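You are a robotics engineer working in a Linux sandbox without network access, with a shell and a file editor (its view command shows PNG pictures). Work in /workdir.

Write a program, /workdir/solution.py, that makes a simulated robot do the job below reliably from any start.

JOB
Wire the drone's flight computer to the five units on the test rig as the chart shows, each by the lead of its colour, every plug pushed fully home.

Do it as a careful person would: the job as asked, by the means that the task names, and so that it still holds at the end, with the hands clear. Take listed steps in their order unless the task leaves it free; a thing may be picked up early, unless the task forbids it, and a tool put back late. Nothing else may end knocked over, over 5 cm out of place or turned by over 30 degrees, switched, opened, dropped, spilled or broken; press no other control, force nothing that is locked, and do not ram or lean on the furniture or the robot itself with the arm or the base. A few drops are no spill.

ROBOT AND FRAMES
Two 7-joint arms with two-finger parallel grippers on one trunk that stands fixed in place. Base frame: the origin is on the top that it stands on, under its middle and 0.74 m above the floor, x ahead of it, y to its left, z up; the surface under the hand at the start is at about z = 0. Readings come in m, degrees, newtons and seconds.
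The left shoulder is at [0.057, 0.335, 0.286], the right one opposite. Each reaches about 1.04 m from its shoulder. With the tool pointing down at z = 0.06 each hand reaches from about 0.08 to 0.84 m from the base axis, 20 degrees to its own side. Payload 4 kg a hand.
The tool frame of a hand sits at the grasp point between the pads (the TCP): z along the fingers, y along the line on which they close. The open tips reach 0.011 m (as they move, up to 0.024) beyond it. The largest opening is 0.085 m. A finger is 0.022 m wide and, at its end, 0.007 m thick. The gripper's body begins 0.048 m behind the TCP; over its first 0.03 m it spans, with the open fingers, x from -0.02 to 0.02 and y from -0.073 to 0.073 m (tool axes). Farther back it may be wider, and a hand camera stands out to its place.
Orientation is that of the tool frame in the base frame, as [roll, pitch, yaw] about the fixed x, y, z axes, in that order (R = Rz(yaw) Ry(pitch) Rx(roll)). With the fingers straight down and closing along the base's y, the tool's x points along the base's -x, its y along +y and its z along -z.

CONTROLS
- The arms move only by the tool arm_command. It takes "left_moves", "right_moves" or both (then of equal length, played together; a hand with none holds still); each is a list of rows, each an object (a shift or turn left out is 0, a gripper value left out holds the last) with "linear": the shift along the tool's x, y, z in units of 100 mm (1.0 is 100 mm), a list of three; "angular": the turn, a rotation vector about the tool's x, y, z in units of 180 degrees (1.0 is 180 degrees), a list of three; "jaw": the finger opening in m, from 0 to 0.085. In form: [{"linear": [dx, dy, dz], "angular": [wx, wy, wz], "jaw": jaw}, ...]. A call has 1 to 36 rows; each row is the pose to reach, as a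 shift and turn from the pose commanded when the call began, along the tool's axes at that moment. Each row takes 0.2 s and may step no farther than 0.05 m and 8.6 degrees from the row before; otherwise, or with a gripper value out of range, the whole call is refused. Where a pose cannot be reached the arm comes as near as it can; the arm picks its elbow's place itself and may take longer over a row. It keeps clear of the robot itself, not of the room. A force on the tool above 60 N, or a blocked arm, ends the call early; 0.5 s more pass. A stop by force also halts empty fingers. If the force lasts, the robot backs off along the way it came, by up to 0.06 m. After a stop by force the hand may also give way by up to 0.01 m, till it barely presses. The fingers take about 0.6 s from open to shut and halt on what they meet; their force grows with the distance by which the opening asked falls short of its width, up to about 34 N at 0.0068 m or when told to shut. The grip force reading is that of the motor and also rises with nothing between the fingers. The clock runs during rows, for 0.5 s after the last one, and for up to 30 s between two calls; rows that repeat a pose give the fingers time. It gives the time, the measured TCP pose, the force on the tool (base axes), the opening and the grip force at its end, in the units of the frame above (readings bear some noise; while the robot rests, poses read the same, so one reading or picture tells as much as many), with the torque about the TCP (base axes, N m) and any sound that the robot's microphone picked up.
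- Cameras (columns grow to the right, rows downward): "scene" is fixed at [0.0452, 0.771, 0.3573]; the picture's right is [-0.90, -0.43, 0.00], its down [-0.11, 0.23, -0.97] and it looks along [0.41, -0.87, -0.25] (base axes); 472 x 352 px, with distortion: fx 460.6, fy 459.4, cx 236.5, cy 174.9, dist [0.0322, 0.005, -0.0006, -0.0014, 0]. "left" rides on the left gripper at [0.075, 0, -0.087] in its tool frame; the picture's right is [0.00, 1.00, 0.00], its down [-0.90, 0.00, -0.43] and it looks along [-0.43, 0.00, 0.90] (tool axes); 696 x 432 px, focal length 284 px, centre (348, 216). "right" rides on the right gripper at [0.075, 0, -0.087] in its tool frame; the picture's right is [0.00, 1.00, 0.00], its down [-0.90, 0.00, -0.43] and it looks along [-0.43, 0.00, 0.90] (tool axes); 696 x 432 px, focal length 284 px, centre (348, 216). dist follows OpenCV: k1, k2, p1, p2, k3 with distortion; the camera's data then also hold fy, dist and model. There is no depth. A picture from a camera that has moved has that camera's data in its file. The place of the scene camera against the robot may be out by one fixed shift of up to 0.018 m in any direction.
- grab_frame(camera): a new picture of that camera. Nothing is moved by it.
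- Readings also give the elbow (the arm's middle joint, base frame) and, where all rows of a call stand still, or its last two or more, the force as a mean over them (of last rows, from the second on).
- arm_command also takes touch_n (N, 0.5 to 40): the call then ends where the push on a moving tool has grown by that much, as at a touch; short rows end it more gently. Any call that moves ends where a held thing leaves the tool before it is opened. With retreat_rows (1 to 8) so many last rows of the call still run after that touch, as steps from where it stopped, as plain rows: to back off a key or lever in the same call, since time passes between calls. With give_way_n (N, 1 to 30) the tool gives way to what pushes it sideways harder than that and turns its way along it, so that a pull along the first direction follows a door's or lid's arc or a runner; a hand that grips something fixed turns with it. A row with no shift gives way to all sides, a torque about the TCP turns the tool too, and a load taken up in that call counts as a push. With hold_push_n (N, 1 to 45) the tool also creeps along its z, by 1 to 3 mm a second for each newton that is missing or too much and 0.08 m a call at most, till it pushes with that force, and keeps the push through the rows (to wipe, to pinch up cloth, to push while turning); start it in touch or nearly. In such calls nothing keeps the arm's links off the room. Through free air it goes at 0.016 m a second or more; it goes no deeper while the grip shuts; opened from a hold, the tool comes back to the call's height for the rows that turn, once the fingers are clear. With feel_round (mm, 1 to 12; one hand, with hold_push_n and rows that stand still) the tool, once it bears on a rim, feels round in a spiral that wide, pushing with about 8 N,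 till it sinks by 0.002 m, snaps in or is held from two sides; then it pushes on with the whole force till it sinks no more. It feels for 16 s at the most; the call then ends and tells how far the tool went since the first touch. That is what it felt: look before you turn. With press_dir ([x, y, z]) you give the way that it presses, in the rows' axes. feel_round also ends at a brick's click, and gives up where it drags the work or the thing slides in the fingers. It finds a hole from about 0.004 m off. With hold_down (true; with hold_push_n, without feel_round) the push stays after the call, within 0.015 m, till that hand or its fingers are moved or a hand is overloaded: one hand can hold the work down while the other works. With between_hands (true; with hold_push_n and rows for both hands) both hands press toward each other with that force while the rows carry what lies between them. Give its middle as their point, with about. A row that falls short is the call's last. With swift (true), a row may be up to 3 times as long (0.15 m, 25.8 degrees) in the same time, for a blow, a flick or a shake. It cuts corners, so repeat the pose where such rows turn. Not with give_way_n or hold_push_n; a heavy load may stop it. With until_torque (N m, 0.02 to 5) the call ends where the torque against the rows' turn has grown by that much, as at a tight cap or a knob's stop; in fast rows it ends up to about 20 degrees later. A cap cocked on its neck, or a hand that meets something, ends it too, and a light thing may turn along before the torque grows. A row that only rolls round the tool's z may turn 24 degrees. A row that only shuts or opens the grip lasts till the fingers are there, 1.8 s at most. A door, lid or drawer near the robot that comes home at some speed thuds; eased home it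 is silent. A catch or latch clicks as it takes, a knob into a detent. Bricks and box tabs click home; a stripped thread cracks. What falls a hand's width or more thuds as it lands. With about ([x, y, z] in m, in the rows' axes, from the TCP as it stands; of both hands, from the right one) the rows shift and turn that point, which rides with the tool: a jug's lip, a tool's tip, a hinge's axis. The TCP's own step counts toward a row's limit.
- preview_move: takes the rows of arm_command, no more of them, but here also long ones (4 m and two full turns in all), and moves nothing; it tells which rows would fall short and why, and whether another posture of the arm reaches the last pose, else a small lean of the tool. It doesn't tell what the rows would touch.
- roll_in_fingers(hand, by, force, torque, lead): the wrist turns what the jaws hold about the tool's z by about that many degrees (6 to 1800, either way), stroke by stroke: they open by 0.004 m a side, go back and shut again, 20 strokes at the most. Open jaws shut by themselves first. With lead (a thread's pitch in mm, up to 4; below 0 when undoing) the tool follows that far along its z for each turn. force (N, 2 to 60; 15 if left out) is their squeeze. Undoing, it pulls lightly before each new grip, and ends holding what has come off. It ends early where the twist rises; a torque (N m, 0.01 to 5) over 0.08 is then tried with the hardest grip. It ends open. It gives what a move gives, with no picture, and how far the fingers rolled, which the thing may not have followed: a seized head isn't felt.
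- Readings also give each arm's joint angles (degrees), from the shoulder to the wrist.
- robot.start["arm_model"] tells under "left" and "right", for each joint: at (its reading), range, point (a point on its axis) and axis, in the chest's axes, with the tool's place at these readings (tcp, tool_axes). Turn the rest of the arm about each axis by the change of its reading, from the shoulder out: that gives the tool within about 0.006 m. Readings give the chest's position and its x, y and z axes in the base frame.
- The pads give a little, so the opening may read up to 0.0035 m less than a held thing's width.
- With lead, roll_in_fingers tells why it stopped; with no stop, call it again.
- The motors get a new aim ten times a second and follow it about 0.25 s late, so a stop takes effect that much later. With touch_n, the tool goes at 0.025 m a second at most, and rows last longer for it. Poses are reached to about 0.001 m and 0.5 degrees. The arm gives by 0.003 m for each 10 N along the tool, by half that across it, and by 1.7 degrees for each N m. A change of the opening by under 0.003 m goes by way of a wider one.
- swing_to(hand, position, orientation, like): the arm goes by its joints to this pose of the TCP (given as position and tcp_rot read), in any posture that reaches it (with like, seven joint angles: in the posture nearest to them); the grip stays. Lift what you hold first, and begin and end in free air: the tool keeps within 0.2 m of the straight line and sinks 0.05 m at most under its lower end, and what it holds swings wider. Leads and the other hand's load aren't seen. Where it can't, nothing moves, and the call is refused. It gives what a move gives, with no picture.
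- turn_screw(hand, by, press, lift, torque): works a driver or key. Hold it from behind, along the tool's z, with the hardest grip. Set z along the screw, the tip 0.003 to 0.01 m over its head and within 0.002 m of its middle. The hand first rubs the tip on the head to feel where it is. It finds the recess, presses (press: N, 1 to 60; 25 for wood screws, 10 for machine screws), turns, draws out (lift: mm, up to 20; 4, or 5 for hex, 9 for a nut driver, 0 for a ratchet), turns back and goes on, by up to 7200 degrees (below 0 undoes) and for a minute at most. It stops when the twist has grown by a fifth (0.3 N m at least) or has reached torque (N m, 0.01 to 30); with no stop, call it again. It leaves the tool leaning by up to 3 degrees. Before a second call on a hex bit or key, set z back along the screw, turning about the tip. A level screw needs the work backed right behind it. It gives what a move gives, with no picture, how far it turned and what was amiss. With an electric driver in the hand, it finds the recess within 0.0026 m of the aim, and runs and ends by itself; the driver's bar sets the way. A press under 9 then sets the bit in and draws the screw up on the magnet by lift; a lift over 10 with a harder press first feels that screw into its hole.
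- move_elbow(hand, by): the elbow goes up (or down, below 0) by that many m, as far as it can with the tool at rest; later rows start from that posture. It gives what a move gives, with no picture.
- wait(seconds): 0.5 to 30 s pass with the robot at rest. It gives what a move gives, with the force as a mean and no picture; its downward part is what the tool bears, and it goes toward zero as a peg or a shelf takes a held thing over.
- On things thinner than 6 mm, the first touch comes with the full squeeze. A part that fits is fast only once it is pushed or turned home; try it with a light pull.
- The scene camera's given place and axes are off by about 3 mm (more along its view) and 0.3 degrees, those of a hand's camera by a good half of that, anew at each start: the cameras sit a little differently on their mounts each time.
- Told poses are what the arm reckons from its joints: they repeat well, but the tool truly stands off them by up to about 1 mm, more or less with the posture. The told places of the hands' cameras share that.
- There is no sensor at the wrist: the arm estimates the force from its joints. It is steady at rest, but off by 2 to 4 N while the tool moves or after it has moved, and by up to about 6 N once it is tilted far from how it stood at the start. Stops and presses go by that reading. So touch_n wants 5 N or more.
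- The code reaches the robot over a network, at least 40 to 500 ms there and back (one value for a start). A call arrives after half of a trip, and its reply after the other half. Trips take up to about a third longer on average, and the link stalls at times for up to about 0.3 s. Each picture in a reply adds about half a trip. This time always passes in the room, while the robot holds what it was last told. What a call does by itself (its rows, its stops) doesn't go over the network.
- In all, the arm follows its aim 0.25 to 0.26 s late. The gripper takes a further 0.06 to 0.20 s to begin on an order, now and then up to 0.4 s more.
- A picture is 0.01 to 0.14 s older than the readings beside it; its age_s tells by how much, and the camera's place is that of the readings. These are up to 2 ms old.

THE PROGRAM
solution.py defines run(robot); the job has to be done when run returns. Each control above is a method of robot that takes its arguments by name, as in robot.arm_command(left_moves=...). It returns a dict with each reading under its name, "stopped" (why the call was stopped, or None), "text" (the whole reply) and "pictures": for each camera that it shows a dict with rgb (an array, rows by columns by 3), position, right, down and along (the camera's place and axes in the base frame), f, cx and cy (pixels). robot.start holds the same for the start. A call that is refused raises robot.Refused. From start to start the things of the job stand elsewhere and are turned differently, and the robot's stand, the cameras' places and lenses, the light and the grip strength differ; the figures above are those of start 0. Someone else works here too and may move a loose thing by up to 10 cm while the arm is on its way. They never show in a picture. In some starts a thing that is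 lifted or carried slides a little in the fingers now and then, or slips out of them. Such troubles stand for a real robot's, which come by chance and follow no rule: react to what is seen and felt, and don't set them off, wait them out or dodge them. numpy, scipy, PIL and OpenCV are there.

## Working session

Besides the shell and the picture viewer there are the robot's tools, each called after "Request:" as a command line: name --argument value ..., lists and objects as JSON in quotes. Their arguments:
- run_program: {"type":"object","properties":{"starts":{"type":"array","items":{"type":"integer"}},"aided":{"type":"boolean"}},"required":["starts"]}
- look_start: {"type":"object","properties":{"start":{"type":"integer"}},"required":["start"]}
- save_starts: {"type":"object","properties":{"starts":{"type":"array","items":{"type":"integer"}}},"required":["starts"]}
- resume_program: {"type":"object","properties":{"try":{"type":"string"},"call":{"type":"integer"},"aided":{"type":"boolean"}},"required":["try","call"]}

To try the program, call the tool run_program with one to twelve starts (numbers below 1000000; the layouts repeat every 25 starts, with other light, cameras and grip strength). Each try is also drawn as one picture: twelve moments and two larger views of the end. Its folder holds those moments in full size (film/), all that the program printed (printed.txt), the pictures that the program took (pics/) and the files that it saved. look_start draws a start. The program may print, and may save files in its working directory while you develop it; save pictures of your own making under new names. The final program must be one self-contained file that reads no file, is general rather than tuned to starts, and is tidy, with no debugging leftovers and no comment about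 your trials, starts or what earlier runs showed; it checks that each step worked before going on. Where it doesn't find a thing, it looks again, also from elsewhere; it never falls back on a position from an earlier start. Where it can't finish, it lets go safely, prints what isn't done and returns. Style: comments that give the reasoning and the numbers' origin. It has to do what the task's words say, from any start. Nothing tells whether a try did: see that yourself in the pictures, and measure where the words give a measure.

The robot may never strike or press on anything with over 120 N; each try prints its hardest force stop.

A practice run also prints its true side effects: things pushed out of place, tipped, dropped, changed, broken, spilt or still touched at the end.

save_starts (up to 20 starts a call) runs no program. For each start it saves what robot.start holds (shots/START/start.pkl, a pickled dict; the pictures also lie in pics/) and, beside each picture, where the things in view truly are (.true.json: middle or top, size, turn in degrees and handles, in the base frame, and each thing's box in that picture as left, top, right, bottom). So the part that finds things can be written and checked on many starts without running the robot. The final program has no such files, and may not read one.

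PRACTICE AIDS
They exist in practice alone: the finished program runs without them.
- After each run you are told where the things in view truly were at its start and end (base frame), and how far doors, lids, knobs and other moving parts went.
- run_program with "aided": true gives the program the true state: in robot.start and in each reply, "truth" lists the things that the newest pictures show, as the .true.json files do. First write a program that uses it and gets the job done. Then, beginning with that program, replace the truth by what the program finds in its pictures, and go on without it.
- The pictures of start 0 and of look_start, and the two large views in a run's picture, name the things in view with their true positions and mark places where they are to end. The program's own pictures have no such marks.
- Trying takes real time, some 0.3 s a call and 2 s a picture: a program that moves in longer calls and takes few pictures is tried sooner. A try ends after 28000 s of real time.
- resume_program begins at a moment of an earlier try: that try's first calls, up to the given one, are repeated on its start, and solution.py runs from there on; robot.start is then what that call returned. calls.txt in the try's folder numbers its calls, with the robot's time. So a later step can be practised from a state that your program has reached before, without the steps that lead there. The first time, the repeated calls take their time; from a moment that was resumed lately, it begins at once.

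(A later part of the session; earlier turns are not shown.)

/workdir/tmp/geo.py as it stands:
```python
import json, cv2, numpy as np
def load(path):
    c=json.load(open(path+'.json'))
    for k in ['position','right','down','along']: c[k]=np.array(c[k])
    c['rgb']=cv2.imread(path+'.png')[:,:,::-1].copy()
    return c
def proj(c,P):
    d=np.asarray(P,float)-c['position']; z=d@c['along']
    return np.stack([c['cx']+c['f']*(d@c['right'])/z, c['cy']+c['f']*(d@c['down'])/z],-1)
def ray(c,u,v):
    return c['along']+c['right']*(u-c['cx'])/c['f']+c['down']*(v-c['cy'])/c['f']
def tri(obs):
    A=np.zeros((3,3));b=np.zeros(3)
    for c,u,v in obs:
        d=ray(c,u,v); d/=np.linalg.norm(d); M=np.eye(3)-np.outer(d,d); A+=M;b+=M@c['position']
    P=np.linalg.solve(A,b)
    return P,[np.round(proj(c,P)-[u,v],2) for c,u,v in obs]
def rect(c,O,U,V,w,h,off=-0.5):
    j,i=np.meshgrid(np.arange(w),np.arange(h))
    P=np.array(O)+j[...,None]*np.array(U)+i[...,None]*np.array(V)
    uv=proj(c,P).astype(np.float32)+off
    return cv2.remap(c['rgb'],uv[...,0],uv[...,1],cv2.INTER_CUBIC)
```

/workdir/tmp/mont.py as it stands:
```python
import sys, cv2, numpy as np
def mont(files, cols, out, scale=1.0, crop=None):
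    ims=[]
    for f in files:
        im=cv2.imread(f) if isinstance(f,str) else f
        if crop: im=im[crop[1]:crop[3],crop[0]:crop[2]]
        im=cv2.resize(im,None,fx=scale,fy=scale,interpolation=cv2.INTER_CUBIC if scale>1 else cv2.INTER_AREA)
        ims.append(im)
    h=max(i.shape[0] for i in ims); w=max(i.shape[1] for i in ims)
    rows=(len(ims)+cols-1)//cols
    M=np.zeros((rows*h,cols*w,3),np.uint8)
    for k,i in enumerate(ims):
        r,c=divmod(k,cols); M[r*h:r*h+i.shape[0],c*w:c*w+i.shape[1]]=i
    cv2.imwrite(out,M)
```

```bash
cd /workdir; for d in runs/009_*; do echo $d; grep -v loose $d/printed.txt | tr -s ' ' | cut -c1-220; done
```

```text
runs/009_start0
[-73.1, 33.7, -95.3, 94.2, 33.5, 89.4, 156.5] 2.5
[-73.0, 33.7, -95.2, 94.3, 33.4, 89.4, 156.4] 5.3
== white 0.034 right 0.52
 grip 0.0172 [-1.6 0.8 0.6] [ 0.0009 -0.0005 0.0204]
 held [-1. -0. -0.] 95 -90.0
 push [16.3 -0.1 -0.5] [-2.9 0.7 -1.8] True stopped in row 19 (right hand): the force on the tool change
== white 0.16 right 0.62
 grip 0.0172 [ 0.1 1.6 -0.3] [0.0006 0.0009 0.0202]
 held [ 1. -0. -1.] 92 -90.0
 push [15. 0. -0.1] [-2.9 2.6 -2.1] True stopped in row 20 (right hand): the force on the tool change
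== red -0.068 right 0.46
 ! ['stopped in row 2 (right hand): the force on the tool passed its limit at 60 N (the readings are from after the stop); the commanded pose is now the measured one'] [-0.049 0.001 0.01 ] [3.2, 41.6, -43.8, 126.4, 55.4,
 grip 0.0 [-1. 1.7 2. ] [-0.0076 0.0003 0.0299]
 push [22.2 0.4 0.8] [-1.2 1. -0.1] False stopped in row 23 (right hand): the force on the tool change
== red -0.355 right 0.38
 grip 0.0 [-7.3 -0.8 29.3] [-0.0001 0.0015 0.0299]
 ! ['stopped in row 3 (right hand): the held thing left the tool; the commanded pose is now the measured one'] [-0.068 0.22 -0.05 ] [2.3, 38.7, -43.5, 125.7, 49.3, 34.5, 83.4]
 push [22.1 -0.4 -0.1] [-2.7 1.8 -1.5] False stopped in row 23 (right hand): the force on the tool change
== yellow -0.034 right 0.48
 grip 0.0149 [ 0.2 1. -0.1] [-0. -0.0001 0.0185]
 held [0. 0. 1.] 90 -90.0
 push [19.1 0. -0.1] [-1.6 0.7 -0.4] True stopped in row 21 (right hand): the force on the tool change
== yellow -0.26 right 0.45
 grip 0.0152 [-3.2 0.2 0.4] [0.0006 0.0007 0.019 ]
 held [-0. -0. 0.] 90 -90.0
 push [19.3 -0.4 -0.2] [-2.8 0.8 -0.6] True stopped in row 21 (right hand): the force on the tool change
== green 0 left 0.51
 grip 0.014 [-2.5 0.8 1.9] [-0.0002 0.0007 0.0204]
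 held [-0. 1. 0.] 90 -90.0
 push [13.2 -0.3 0. ] [-5. -0.3 0.8] True stopped in row 17 (left hand): the force on the tool changed
== green -0.165 left 0.64
 grip 0.014 [-2.2 0.1 0.6] [ 0.0005 -0.0003 0.0211]
 held [0. 0. 0.] 90 -90.0
 push [13. -0.2 0. ] [-3.6 1.5 -0.3] True stopped in row 19 (left hand): the force on the tool changed
== blue 0.068 left 0.47
 ! ['stopped in row 1 (left hand): the force on the tool passed its limit at 60 N (the readings are from after the stop); the commanded pose is now the measured one'] [-0.046 0. 0.006] [14.2, 46.3, -45.4, 116.8, 53.5, 40
 grip 0.0027 [-1. 0.5 9.7] [ 0.0008 -0.0011 0.0286]
 push [17.5 0.5 -0.6] [-6.5 0.8 0. ] False stopped in row 21 (left hand): the force on the tool changed
 ! ['heard: pop'] [-0.017 -0.001 -0.004] [17.6, 46.2, -61.4, 58.6, 20.6, 101.7, 111.1]
== blue 0.29 left 0.39
 grip 0.0168 [-2. -0.3 1.2] [-0. -0.0005 0.02 ]
 held [0. 0. 1.] 91 -90.0
 push [15.2 -0.2 0.1] [-4.3 0.6 0.7] True stopped in row 18 (left hand): the force on the tool changed
runs/009_start12
[-72.8, 33.6, -95.0, 94.2, 33.4, 89.4, 156.5] 9.0
[-73.3, 33.4, -95.0, 94.3, 33.2, 89.1, 156.8] 13.8
== white 0.034 right 0.45
 grip 0.0168 [-0.7 -1.1 2.2] [ 0.0011 -0.0008 0.0204]
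 held [-1. -0. 1.] 89 -90.0
 push [17. 0.3 0.2] [-3. -0.3 0.9] True stopped in row 20 (right hand): the force on the tool change
== white 0.16 right 0.55
 grip 0.0171 [-0.3 0.3 -0.1] [0.0002 0. 0.0203]
 held [-0. 0. 1.] 90 -90.0
 push [15.4 0. -0.1] [-2.3 -1.4 -1.1] True stopped in row 20 (right hand): the force on the tool change
== red -0.068 right 0.39
 grip 0.0119 [-1.8 -0.8 0.6] [ 0.0005 -0.0006 0.0198]
 held [-1. -0. 0.] 90 -90.0
 push [16.5 0.1 0. ] [-2.1 -0.5 -0.2] True stopped in row 18 (right hand): the force on the tool change
== red -0.355 right 0.34
 grip 0.0119 [-0.7 -1.1 -0.3] [ 0.0003 -0.0007 0.0194]
 held [-2. -1. 0.] 90 -90.0
 push [16.6 0.6 0. ] [-2.6 -0.1 0.5] True stopped in row 19 (right hand): the force on the tool change
== yellow -0.034 right 0.43
 grip 0.0161 [-2. -0.1 5.4] [0.0012 0.0008 0.0198]
 ! ['heard: pop'] [-0.078 0. -0.001] [9.1, 34.3, -52.7, 125.8, 43.8, 40.5, 87.5]
 held [ 2. -1. -2.] 78 -90.0
 push [ 4.3 -1.1 -1.2] [-3.1 -1.8 1. ] False stopped in row 11 (right hand): the force on the tool change
== yellow -0.26 right 0.4
 grip 0.015 [-1.7 -1.4 1.7] [ 0.001 -0.0008 0.0186]
 ! ['right hand out of reach, approached as far as the arm can: row 17 (row 17: joint 4 at its end (1 is at the shoulder); short by 0.006 m and 0.0 degrees)'] [-0.114 0.014 0.032] [-59.5, 28.3, -87.8, 145.2, 44.5, 42.7, 
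 ! ['right hand out of reach, approached as far as the arm can: row 1 (row 1: joint 4 at its end (1 is at the shoulder); short by 0.031 m and 0.0 degrees)'] [-0.121 0.014 0.063] [-56.7, 31.6, -87.2, 144.8, 47.8, 44.8, 11
 held [-1. -0. 0.] 88 -90.0
 push [20. 0.1 0. ] [-3.1 -0.7 1.3] True stopped in row 21 (right hand): the force on the tool change
== green 0 right 0.63
 ! ['right hand out of reach, approached as far as the arm can: row 10 (row 10: the arm would meet the other arm; short by 0.024 m and 0.0 degrees)'] [-0.135 0.014 0.124] [58.5, 48.9, -42.3, 60.4, 30.4, 80.9, 48.1]
 grip 0.014 [-0.9 -1.9 -0.3] [-0.0002 -0.0004 0.0201]
 held [ 0. -0. 0.] 90 -90.0
 push [12.6 -0.3 0. ] [-2.5 -0.4 0.2] True stopped in row 17 (right hand): the force on the tool change
== green -0.165 left 4.55
 grip 0.014 [ 2.3 -0.1 7.7] [ 0.0015 -0.0002 0.0216]
 held [ 1. -1. 2.] 86 -90.0
 push [12.6 -0.5 0. ] [-3. 1. 0.9] True stopped in row 18 (left hand): the force on the tool changed
== blue 0.068 left 0.47
 grip 0.0168 [-0.8 0. -0.4] [ 0.0003 -0.0008 0.0202]
 held [0. 0. 0.] 90 -90.0
 push [15.7 -0.3 0. ] [-2.3 -2.2 -1.2] True stopped in row 20 (left hand): the force on the tool changed
== blue 0.29 left 0.35
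 grip 0.0168 [-0.5 -1.3 0. ] [ 0.0001 -0.0002 0.0201]
 held [ 0. 0. -0.] 90 -90.0
 push [15. 0.2 0. ] [-1.8 -0.2 0.4] True stopped in row 20 (left hand): the force on the tool changed
runs/009_start16
[-72.9, 33.8, -95.3, 94.2, 33.6, 89.5, 156.2] 15.8
[-72.9, 33.6, -95.1, 94.2, 33.5, 89.4, 156.1] 21.0
== white 0.034 right 0.42
 grip 0.0172 [ 0.8 -2. 0.2] [ 0.0006 -0.0002 0.0209]
 held [-0. 0. -0.] 90 -90.0
 push [15.6 0. 0.3] [-1.1 -1.5 0.9] True stopped in row 19 (right hand): the force on the tool change
== white 0.16 right 0.51
 grip 0.0172 [ 0.4 -2.2 1.4] [0.0011 0.001 0.0209]
 held [-1. 1. 1.] 90 -90.0
 push [15.7 0. 0.2] [-2.5 -3.3 3.4] True stopped in row 20 (right hand): the force on the tool change
== red -0.068 right 0.37
 grip 0.0119 [-1.5 -1.1 2.6] [ 0.0002 -0.0007 0.0203]
 held [-0. 0. 1.] 90 -91.0
 push [14.7 -0.2 0.3] [-3.1 -0.8 1.7] True stopped in row 17 (right hand): the force on the tool change
== red -0.355 right 0.36
 ! ['right hand out of reach, approached as far as the arm can: row 7 (row 7: joint 4 at its end (1 is at the shoulder); short by 0.016 m and 0.0 degrees)'] [-0.06 0.001 0.015] [-15.3, 41.3, -86.4, 144.9, 58.5, 50.4, 67.
 grip 0.0119 [-1.8 -5.8 10.8] [-0.001 -0.002 0.0218]
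 held [4. 1. 1.] 90 -90.0
 push [10.9 -0.8 -0.3] [-2.3 -1.9 0.6] True stopped in row 13 (right hand): the force on the tool change
== yellow -0.034 right 0.38
 ! ['stopped in row 3 (right hand): the force on the tool passed its limit at 60 N (the readings are from after the stop); the commanded pose is now the measured one'] [-0.1 0. 0.026] [-127.8, -33.1, -145.9, 136.2, -48.8
 grip 0.0 [-0.5 -0.8 1.3] [-0.0124 0.0007 0.0296]
 push [22.5 -0.2 0.5] [-1.7 -0.5 1.8] False stopped in row 24 (right hand): the force on the tool change
== yellow -0.26 right 0.33
 grip 0.0152 [-1.1 -2.1 1.3] [0.0003 0.0001 0.0194]
 ! ['right hand out of reach, approached as far as the arm can: row 23 (row 23: joint 1, 7 at its end (1 is at the shoulder); short by 0.009 m and 8.0 degrees)'] [-0.03 0.046 0.109] [-174.4, -2.8, -171.1, 125.8, 0.6, 51.
 ! ['right hand out of reach, approached as far as the arm can: row 1 (row 1: joint 1, 7 at its end (1 is at the shoulder); short by 0.041 m and 3.0 degrees)'] [-0.062 0.092 0.218] [-174.2, -8.1, -170.4, 128.5, -0.5, 43.
 push [ 0. 39. 110.3] [-1.8 -0.7 -1.6] False None
 ! ['right hand out of reach, approached as far as the arm can: row 10 (row 10: joint 3, 6 at its end (1 is at the shoulder); short by 0.039 m and 3.0 degrees)'] [ 0.002 -0.009 0.159] [-155.4, -16.5, -175.0, 56.1, -6.5, 
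== green 0 left 0.56
 grip 0.0139 [-0.2 -1. 0.4] [-0.0013 -0.0004 0.0202]
 held [ 1. -1. -0.] 90 -90.0
 push [11.4 0.1 -0.3] [-2.7 -1. -1. ] True stopped in row 18 (left hand): the force on the tool changed
== green -0.165 left 0.69
 grip 0.0139 [ 0.1 -2.7 -0.4] [-0.0009 0.0003 0.0207]
 held [-0. 0. 1.] 91 -90.0
 push [13.5 0.1 -0.4] [-1.6 -0.9 -1.5] True stopped in row 19 (left hand): the force on the tool changed
== blue 0.068 right 0.44
 grip 0.0023 [-5.8 -6.2 23.1] [ 0.0289 -0.0006 0.02 ]
 ! ['heard: pop'] [ 0.06 -0.024 0.154] [-117.5, -21.8, -147.7, 95.0, -3.8, 61.5, 135.4]
 ! ['stopped in row 4 (right hand): the force on the tool passed its limit at 66 N (the readings are from after the stop); the commanded pose is now the measured one'] [ 0.105 -0.033 0.188] [-130.4, -35.5, -161.1, 103.7,
 push [50.3 -5.5 31.9] [-1. -1.4 1.8] False stopped in row 15 (right hand): the force on the tool change
== blue 0.29 left 0.39
 ! ['right hand out of reach, approached as far as the arm can: row 5 (row 5: joint 3, 7 at its end (1 is at the shoulder); short by 0.029 m and 2.0 degrees)'] [-0.037 0.148 0.01 ] [-170.8, -8.7, -175.3, 97.6, -1.6, 84.4
 grip 0.0172 [-0.8 -1.3 -0.5] [-0.0016 -0.0002 0.0198]
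 held [ 1. -1. -0.] 90 -90.0
 push [13.8 0.5 0. ] [-2.8 -2.1 1. ] True stopped in row 18 (left hand): the force on the tool changed
```

```bash
cd /workdir/tmp; cat > seq.py <<'E'
import pickle,sys,numpy as np
from mont import *
from geo import *
def top(c,yc=0.0):
    im=rect(c,[0.50,0.46,0.004],[0,-0.002,0],[-0.002,0,0],480,200)[:,:,::-1].copy()
    return im
ims=[]
for r in sys.argv[1:]:
    D=pickle.load(open(f'../runs/{r}/data.pkl','rb'))
    S=[top(d['pic']) for d in D if d['tag']=='survey']
    ims+=S[:12]+[np.zeros_like(S[0])]*(12-len(S))
mont(ims,4,'m1.png')
E
python3 seq.py 009_start0 009_start12 009_start16
```

```text
(no output)
```

View /workdir/tmp/m1.png

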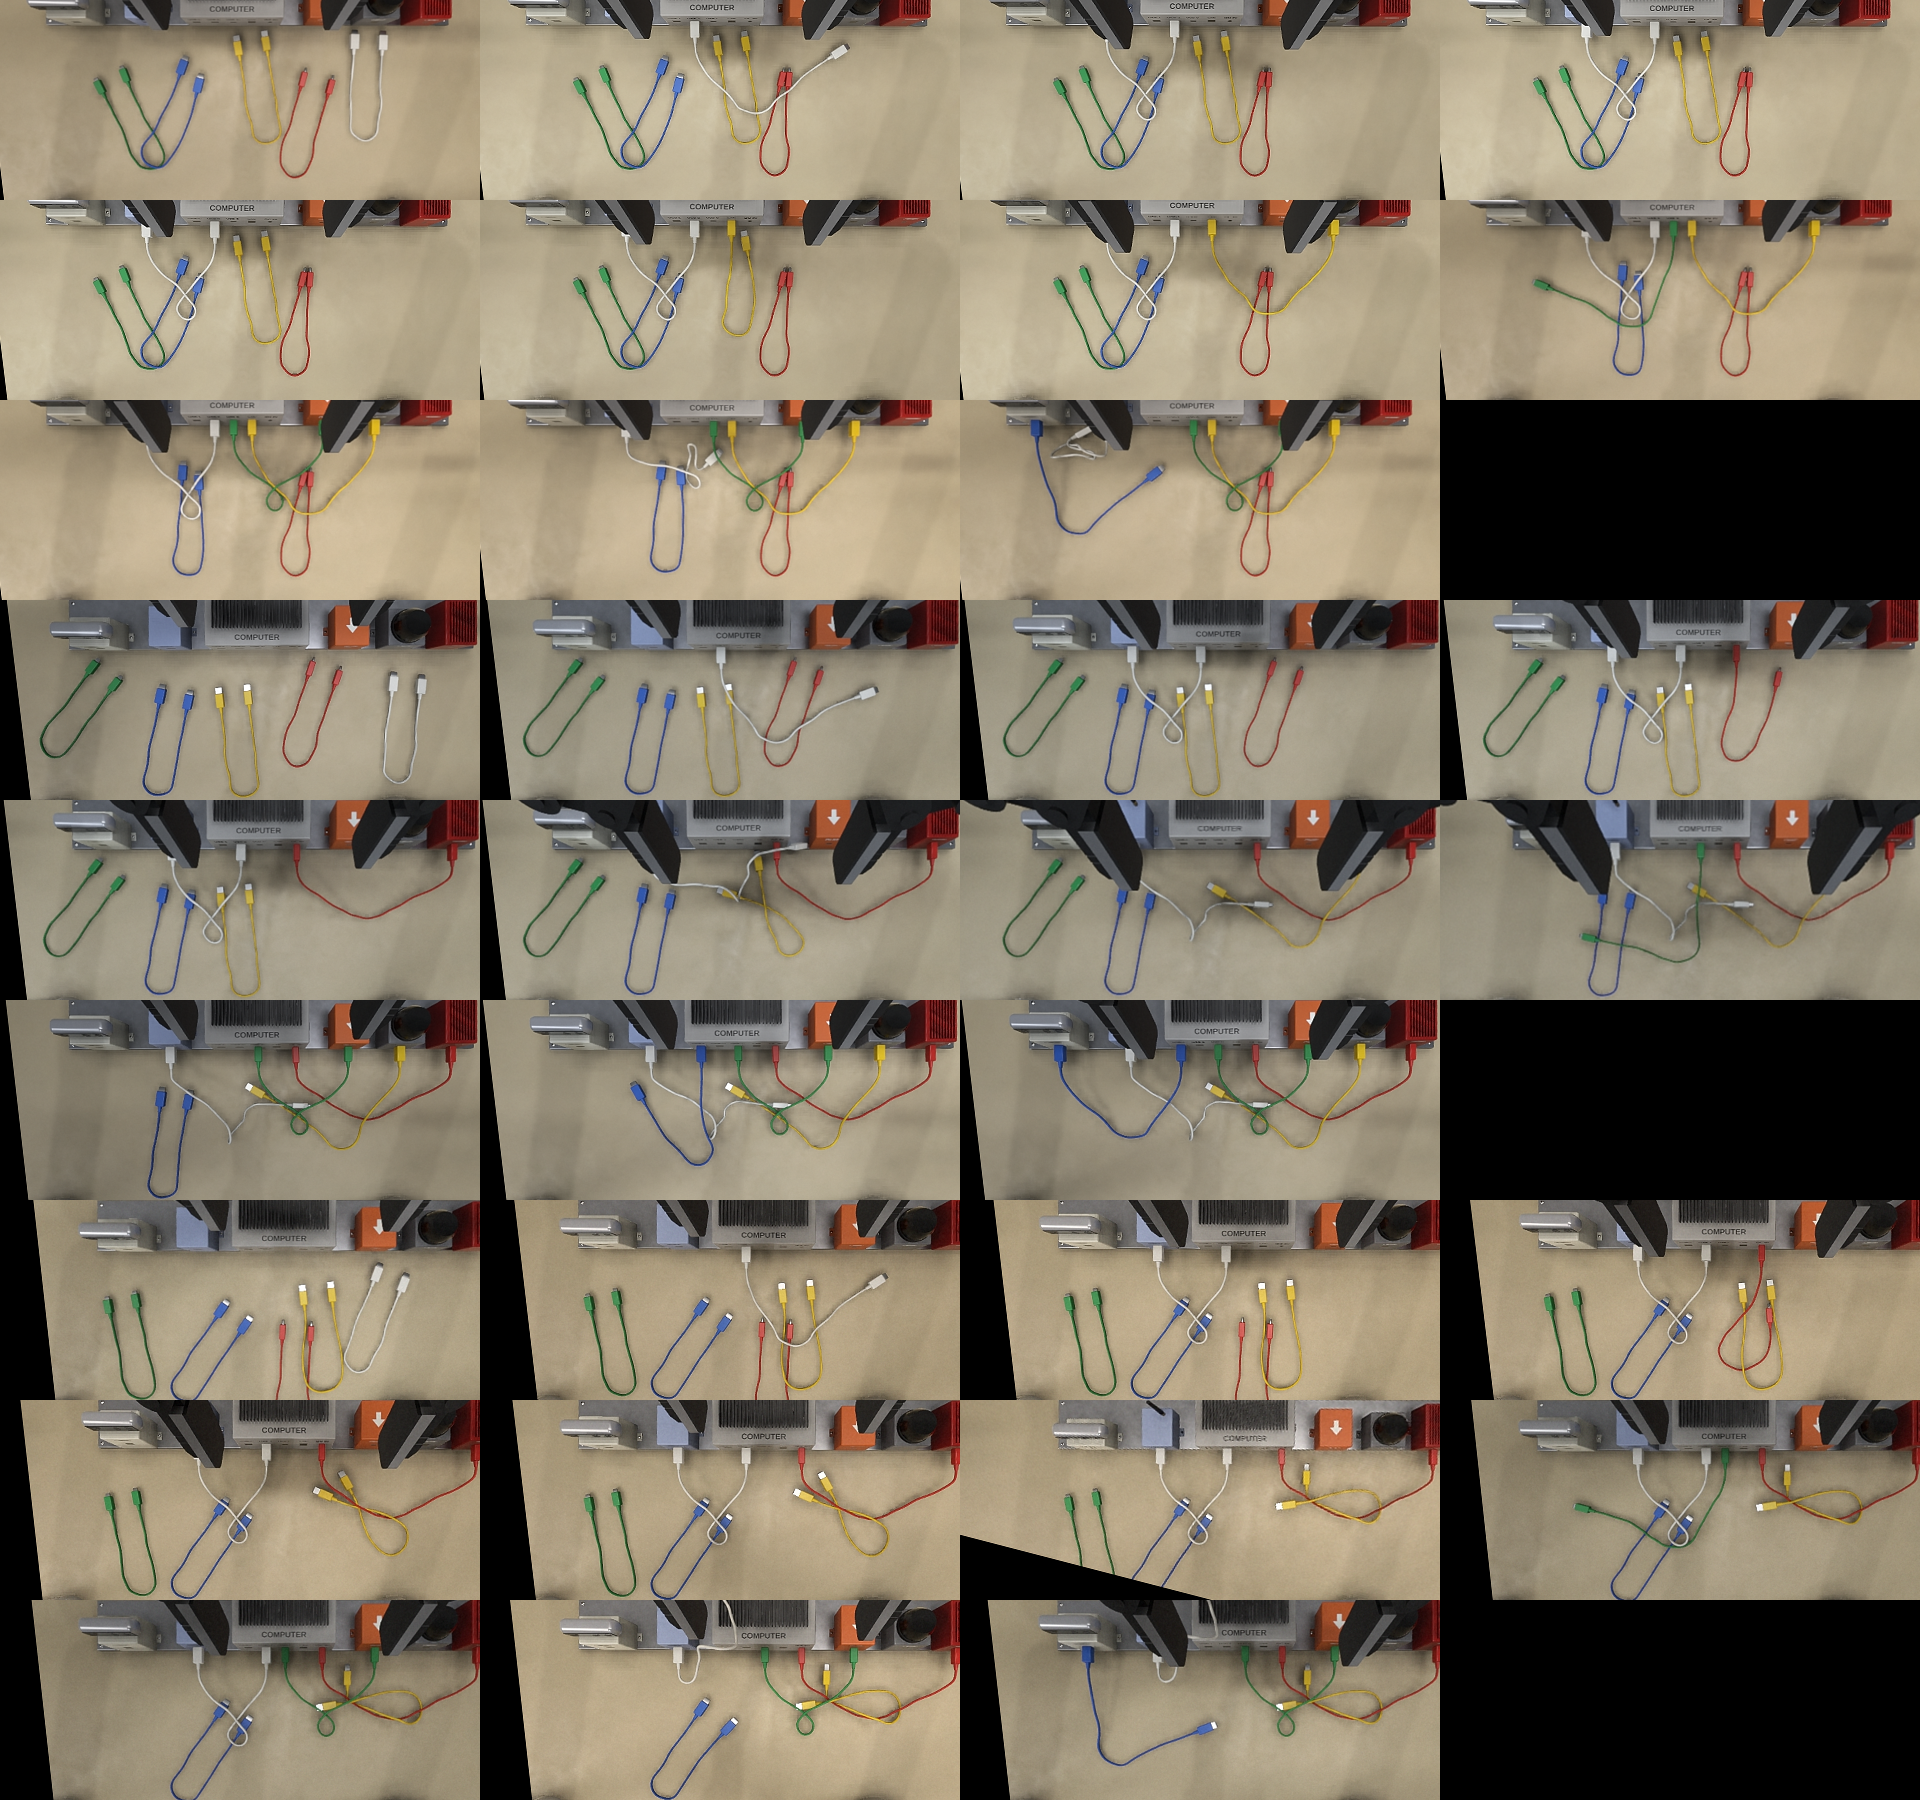

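```bash
cd /workdir; ls; ls tmp; ls runs; cat exp3.py
```

```text
base.py
exp3.py
pics
runs
shots
solution.py
start0
tmp
geo.py
kin.py
m1.png
m2.png
mont.py
rough.py
seq.py
002_start1
004_start0
005_start0
006_start0
007_start0
008_start12
008_start16
008_start20
008_start5
009_start0
009_start12
009_start16
import numpy as np, cv2, pickle, time
from scipy.spatial.transform import Rotation as Rot
DOWN = np.array([[-1.,0,0],[0,1,0],[0,0,-1]])
def pose_R(yaw=0., lean=0., roll=0.):
    return (Rot.from_euler('z',yaw,degrees=True)*Rot.from_euler('x',roll,degrees=True)*Rot.from_euler('y',-lean,degrees=True)).as_matrix()@DOWN
class Arm:
    def __init__(s, robot, side):
        s.robot, s.side = robot, side; s.sg=1 if side=='left' else -1
        s.take(robot.start); s.sync(); s.sh=np.array([0.057,0.335*s.sg,0.286])
    def sync(s): s.pc, s.Rc = s.p.copy(), s.R.copy()
    def take(s, r):
        s.r = r
        s.p = np.array(r[s.side+'_position']); s.R = Rot.from_euler('xyz', r[s.side+'_tcp_rot'], degrees=True).as_matrix()
        s.F = np.array(r[s.side+'_contact_force']); s.w = r[s.side+'_gripper_width']; s.q=r[s.side+'_joint angles']
    def path(s, way, jaw=None, step=0.045, turn=8., **kw):
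        poses=[]; p0,R0=s.pc,s.Rc
        for p,R in way:
            p=np.array(p,float); w=Rot.from_matrix(R0.T@R).as_rotvec()
            n=int(max(1,np.ceil(np.linalg.norm(p-p0)/step),np.ceil(np.degrees(np.linalg.norm(w))/turn)))
            poses+=[(p0+(p-p0)*i/n,R0@Rot.from_rotvec(w*i/n).as_matrix()) for i in range(1,n+1)]; p0,R0=p,R
        for k in range(0,len(poses),36):
            part=poses[k:k+36]
            rows=[dict(linear=(s.Rc.T@(p-s.pc)*10).tolist(),angular=(Rot.from_matrix(s.Rc.T@R).as_rotvec()/np.pi).tolist(),**({} if jaw is None else {'jaw':jaw})) for p,R in part]
            r=s.robot.arm_command(**{s.side+'_moves':rows},**kw); s.take(r); s.pc,s.Rc=part[-1]
            ex=[l for l in r['text'].split('\n') if not l.startswith(('left_','right_','chest','clock','left joints','right joints','stops so'))]
            if ex and 'touch_n' not in kw: print('   !',ex,np.round(s.p-s.pc,3),s.q)
            if 'now the measured one' in r['text']: s.sync(); return False
        return True
    def go(s,p=None,R=None,**kw): return s.path([(s.pc if p is None else p, s.Rc if R is None else R)],**kw)
    def settle(s,p,R):
        s.go(p,R)
        if np.linalg.norm(s.p-p)>0.0007: s.go(s.pc+p-s.p,R@s.R.T@s.Rc)
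    def look(s):
        r = s.robot.grab_frame(camera=s.side); s.truth=r.get('truth'); return r['pictures'][s.side]
    def reach(s,p): return np.linalg.norm(np.array(p)+[0,0,0.31]-s.sh)
def onplane(c,u,v,z):
    d=c['along']+np.multiply.outer((u-c['cx'])/c['f'],c['right'])+np.multiply.outer((v-c['cy'])/c['f'],c['down'])
    return c['position']+d*((z-c['position'][2])/d[...,2])[...,None]
def rough(c):
    hsv=cv2.cvtColor(c['rgb'],cv2.COLOR_RGB2HSV)
    m=((hsv[...,0]>=6)&(hsv[...,0]<=15)&(hsv[...,1]>150)&(hsv[...,2]>90)).astype(np.uint8)
    m=cv2.morphologyEx(m,cv2.MORPH_OPEN,np.ones((5,5)))
    n,lab,st,ce=cv2.connectedComponentsWithStats(m); k=1+np.argmax(st[1:,4])
    v,u=np.nonzero(lab==k); P=onplane(c,u+.5,v+.5,0.06)
    return np.percentile(P[:,0],99)-0.067, np.percentile(P[:,1],[1,99]).mean()+0.165
HALF={'yellow':0.026,'red':0.025,'blue':0.025,'white':0.025,'green':0.023}
W={'yellow':0.015,'red':0.012,'blue':0.017,'white':0.017,'green':0.014}
H={'yellow':0.013,'red':0.012,'blue':0.010,'white':0.010,'green':0.009}
JOBS=[('white',0.034,1),('white',0.16,0),('red',-0.068,1),('red',-0.355,0),('yellow',-0.034,1),('yellow',-0.26,0),('green',0,-1),('green',-0.165,0),('blue',0.068,-1),('blue',0.29,0)]
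def run(robot):
    L=Arm(robot,'left'); R=Arm(robot,'right'); D=[]
    def snap(A,tag):
        c=A.look(); D.append(dict(tag=tag,side=A.side,pic=c,p=A.p,R=A.R,w=A.w,truth=A.truth,q=A.q)); return c
    fx,yc=rough(robot.start['pictures']['right']); fx=round(fx/0.05)*0.05; yc=round((yc+0.01)/0.05)*0.05-0.01
    def park(A): A.path([([A.pc[0],A.pc[1],max(A.pc[2],0.2)],A.Rc),([0.40,0.42*A.sg,0.30],pose_R())],jaw=None)
    for A in (R,L):
        A.take(robot.swing_to(hand=A.side,position=[0.40,0.42*A.sg,0.33],orientation=[180,0,180],like=[-55,40,-80,100,40,80,140])); A.sync(); print(A.q,A.r['clock'])
    cur=L
    try:
      for k,(col,dy,sg) in enumerate(JOBS):
        cur.path([([cur.pc[0],cur.pc[1],max(cur.pc[2],0.2)],cur.Rc),([0.38,yc-0.03,0.32],pose_R(0,-20))],jaw=0.085); snap(cur,'survey')
        allp=[t for t in cur.truth if 'plug' in t['name'] and t['centre'][2]<0.028]
        print('loose',' '.join(f"{t['name'][0]}({t['centre'][0]},{t['centre'][1]},{t['yaw']+90:.0f},{t['foot_top_z'][1]*1000:.0f})" for t in allp))
        ps=sorted([t for t in allp if t['name'].startswith(col)],key=lambda t:-sg*t['centre'][1])
        if not ps: continue
        t=ps[0]; c=np.array(t['centre']); yaw=(t['yaw']+90+180)%360-180
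        S=np.array([fx,yc+dy,0.036])
        def cost(A):
            d=[A.reach([c[0],c[1],0.025]),A.reach(S+[-0.02,0,0.02])]
            return max(0,max(d)-0.70)*1000+max(0,0.25-min(d))*1000+max(0,-A.sg*yaw-35)*0.3+max(d)
        A=min((L,R),key=cost)
        print('==',col,dy,A.side,round(cost(A),2))
        if A is not cur: park(cur); cur=A
        Rg=pose_R(yaw); back=0.002
        g=c-back*np.array([np.cos(np.radians(yaw)),np.sin(np.radians(yaw)),0])
        A.path([([g[0],g[1],0.2],Rg),([g[0],g[1],0.085],Rg)],jaw=W[col]+0.010); snap(A,'hover')
        A.go(A.pc+np.array([g[0],g[1],0.085])-A.p-[0,0,0.0595]); snap(A,'down')
        A.go(jaw=0.0); dz=A.p[2]-H[col]/2; snap(A,'shut'); print('   grip',A.w,A.F,np.round(A.p-g,4))
        T=np.array([fx-HALF[col]-back-0.006,yc+dy,0.036+dz])
        h=0.10 if sg else 0.2
        A.path([(A.pc+[-0.01,0,0.06],Rg),([min(A.pc[0],fx-0.06),A.pc[1]*0.8+T[1]*0.2,h],Rg),([fx-0.06,A.pc[1]*0.2+T[1]*0.8,h],pose_R()),(T+[-0.01,0,0.035],pose_R())],step=0.03)
        A.settle(T,pose_R()); snap(A,'pre')
        tt=[t for t in A.truth if t['name']==col+' plug' and abs(t['centre'][1]-T[1])<0.01 and t['centre'][2]>0.025]
        if tt: print('   held',np.round((np.array(tt[0]['centre'])-A.p-[back,0,-dz])*1000),tt[0]['tilt'],tt[0]['yaw'])
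        A.go(A.pc+[0.036,0,0],step=0.0015,touch_n=20); print('   push',np.round((A.p-T)*1000,1),A.F,'snap' in A.r['text'],A.r['stopped'] and A.r['stopped'][:60])
        A.go(jaw=W[col]+0.005); A.go(A.pc+[-0.004,0,0.04]); snap(A,'after')
      cur.path([([0.38,yc-0.03,0.32],pose_R(0,-20))],jaw=0.085); snap(cur,'survey')
    finally: pickle.dump(D,open('data.pkl','wb'))
```

```bash
cd /workdir; cat tmp/geo.py tmp/mont.py tmp/kin.py tmp/seq.py; ls shots/0 shots/0/pics; python3 -c "
import json;d=json.load(open('shots/0/pics/000_right.true.json'));print(json.dumps(d)[:2500])"
```

```text
import json, cv2, numpy as np
def load(path):
    c=json.load(open(path+'.json'))
    for k in ['position','right','down','along']: c[k]=np.array(c[k])
    c['rgb']=cv2.imread(path+'.png')[:,:,::-1].copy()
    return c
def proj(c,P):
    d=np.asarray(P,float)-c['position']; z=d@c['along']
    return np.stack([c['cx']+c['f']*(d@c['right'])/z, c['cy']+c['f']*(d@c['down'])/z],-1)
def ray(c,u,v):
    return c['along']+c['right']*(u-c['cx'])/c['f']+c['down']*(v-c['cy'])/c['f']
def tri(obs):
    A=np.zeros((3,3));b=np.zeros(3)
    for c,u,v in obs:
        d=ray(c,u,v); d/=np.linalg.norm(d); M=np.eye(3)-np.outer(d,d); A+=M;b+=M@c['position']
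    P=np.linalg.solve(A,b)
    return P,[np.round(proj(c,P)-[u,v],2) for c,u,v in obs]
def rect(c,O,U,V,w,h,off=-0.5):
    j,i=np.meshgrid(np.arange(w),np.arange(h))
    P=np.array(O)+j[...,None]*np.array(U)+i[...,None]*np.array(V)
    uv=proj(c,P).astype(np.float32)+off
    return cv2.remap(c['rgb'],uv[...,0],uv[...,1],cv2.INTER_CUBIC)
import sys, cv2, numpy as np
def mont(files, cols, out, scale=1.0, crop=None):
    ims=[]
    for f in files:
        im=cv2.imread(f) if isinstance(f,str) else f
        if crop: im=im[crop[1]:crop[3],crop[0]:crop[2]]
        im=cv2.resize(im,None,fx=scale,fy=scale,interpolation=cv2.INTER_CUBIC if scale>1 else cv2.INTER_AREA)
        ims.append(im)
    h=max(i.shape[0] for i in ims); w=max(i.shape[1] for i in ims)
    rows=(len(ims)+cols-1)//cols
    M=np.zeros((rows*h,cols*w,3),np.uint8)
    for k,i in enumerate(ims):
        r,c=divmod(k,cols); M[r*h:r*h+i.shape[0],c*w:c*w+i.shape[1]]=i
    cv2.imwrite(out,M)
import pickle,numpy as np
from scipy.spatial.transform import Rotation as Rot
def fk(M,q):
    R=np.eye(3); t=np.zeros(3); pts=[]
    for a,p,d in zip(M['axis'],M['point'],np.radians(np.array(q)-M['at'])):
        pts.append(R@p+t)
        a=np.array(a)/np.linalg.norm(a); Q=Rot.from_rotvec(a*d).as_matrix(); p=np.array(p)
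        t=t+R@(p-Q@p); R=R@Q
    return R@M['tcp']+t+[0,0,0.286], R@np.array(M['tool_axes']).T, np.array(pts)+[0,0,0.286]
import pickle,sys,numpy as np
from mont import *
from geo import *
def top(c,yc=0.0):
    im=rect(c,[0.50,0.46,0.004],[0,-0.002,0],[-0.002,0,0],480,200)[:,:,::-1].copy()
    return im
ims=[]
for r in sys.argv[1:]:
    D=pickle.load(open(f'../runs/{r}/data.pkl','rb'))
    S=[top(d['pic']) for d in D if d['tag']=='survey']
    ims+=S[:12]+[np.zeros_like(S[0])]*(12-len(S))
mont(ims,4,'m1.png')
shots/0:
pics
start.pkl

shots/0/pics:
000_left.json
000_left.png
000_left.true.json
000_right.json
000_right.png
000_right.true.json
000_scene.json
000_scene.png
000_scene.true.json
{"time_s": 0.0, "things": [{"name": "blue lead", "centre": [0.244, 0.122, 0.004], "corners": [[0.19, 0.173, 0.007], [0.169, 0.137, 0.006], [0.309, 0.068, 0.005], [0.346, 0.102, 0.005]], "top_z": 0.007, "box": [545, 0, 628, 88]}, {"name": "blue plug", "centre": [0.367, 0.095, 0.005], "size": [0.017, 0.01, 0.05], "yaw": -110.0, "tilt": 90, "foot_top_z": [0.0, 0.01], "box": [538, 88, 564, 123]}, {"name": "blue plug", "centre": [0.331, 0.062, 0.005], "size": [0.017, 0.01, 0.05], "yaw": -104.0, "tilt": 90, "foot_top_z": [0.0, 0.01], "box": [525, 59, 548, 98]}, {"name": "white lead", "centre": [0.303, -0.273, 0.003], "corners": [[0.396, -0.248, 0.005], [0.234, -0.248, 0.002], [0.228, -0.289, 0.002], [0.394, -0.304, 0.005]], "top_z": 0.005, "box": [283, 0, 330, 123]}, {"name": "white plug", "centre": [0.419, -0.249, 0.005], "size": [0.017, 0.01, 0.05], "yaw": -92.0, "tilt": 90, "foot_top_z": [0.0, 0.01], "box": [321, 123, 332, 155]}, {"name": "white plug", "centre": [0.417, -0.305, 0.005], "size": [0.017, 0.01, 0.05], "yaw": -92.0, "tilt": 90, "foot_top_z": [0.0, 0.01], "box": [285, 121, 298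, 154]}, {"name": "green lead", "centre": [0.236, 0.185, 0.002], "corners": [[0.308, 0.249, 0.005], [0.166, 0.174, 0.002], [0.178, 0.134, 0.002], [0.33, 0.201, 0.005]], "top_z": 0.005, "box": [623, 0, 674, 77]}, {"name": "green plug", "centre": [0.326, 0.258, 0.005], "size": [0.014, 0.009, 0.046], "yaw": -63.0, "tilt": 90, "foot_top_z": [0.0, 0.009], "box": [665, 58, 680, 92]}, {"name": "green plug", "centre": [0.35, 0.208, 0.005], "size": [0.014, 0.009, 0.046], "yaw": -68.0, "tilt": 90, "foot_top_z": [0.0, 0.009], "box": [624, 77, 639, 109]}, {"name": "yellow lead", "centre": [0.296, -0.064, 0.003], "corners": [[0.383, -0.021, 0.007], [0.22, -0.056, 0.002], [0.227, -0.097, 0.002], [0.392, -0.076, 0.007]], "top_z": 0.007, "box": [430, 0, 478, 121]}, {"name": "yellow plug", "centre": [0.406, -0.017, 0.007], "size": [0.015, 0.013, 0.052], "yaw": -80.0, "tilt": 90, "foot_top_z": [0.0, 0.013], "box": [467, 114, 480, 149]}, {"name": "yellow plug", "centre": [0.416, -0.072, 0.007], "size": [0.015, 0.013, 0.052], "yaw": -80.0, "tilt": 90, "foot_top_z": [0.0, 0.013], "box": [432, 121, 443, 155]}, {"name": "red lead", "centre": [0.226, -0.143, 0.003], "corners": [[0.166, -0.106, 0.002], [0.152, -0.145, 0.002], [0.306, -0.194, 0.006], [0.321, -0.14, 0.006]], "top_z": 0.006, "box": [362, 0, 424, 70]}, {"name": "red plug", "centre": [0.344, -0.146, 0.006], "size": [0.012, 0.012, 0.05], "y
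```

```bash
cd /workdir/tmp; python3 -c "
import pickle,numpy as np,cv2
from mont import *
D=pickle.load(open('../runs/009_start0/data.pkl','rb'))
print([(d['tag']) for d in D][:12])
ims=[d['pic']['rgb'][::-1,::-1,::-1].copy() for d in D[:6]]
mont(ims,2,'m1.png')
print(D[0]['pic'].keys())
"
```

```text
['survey', 'hover', 'down', 'shut', 'pre', 'after', 'survey', 'hover', 'down', 'shut', 'pre', 'after']
dict_keys(['position', 'right', 'down', 'along', 'f', 'cx', 'cy', 'age_s', 'rgb'])
```

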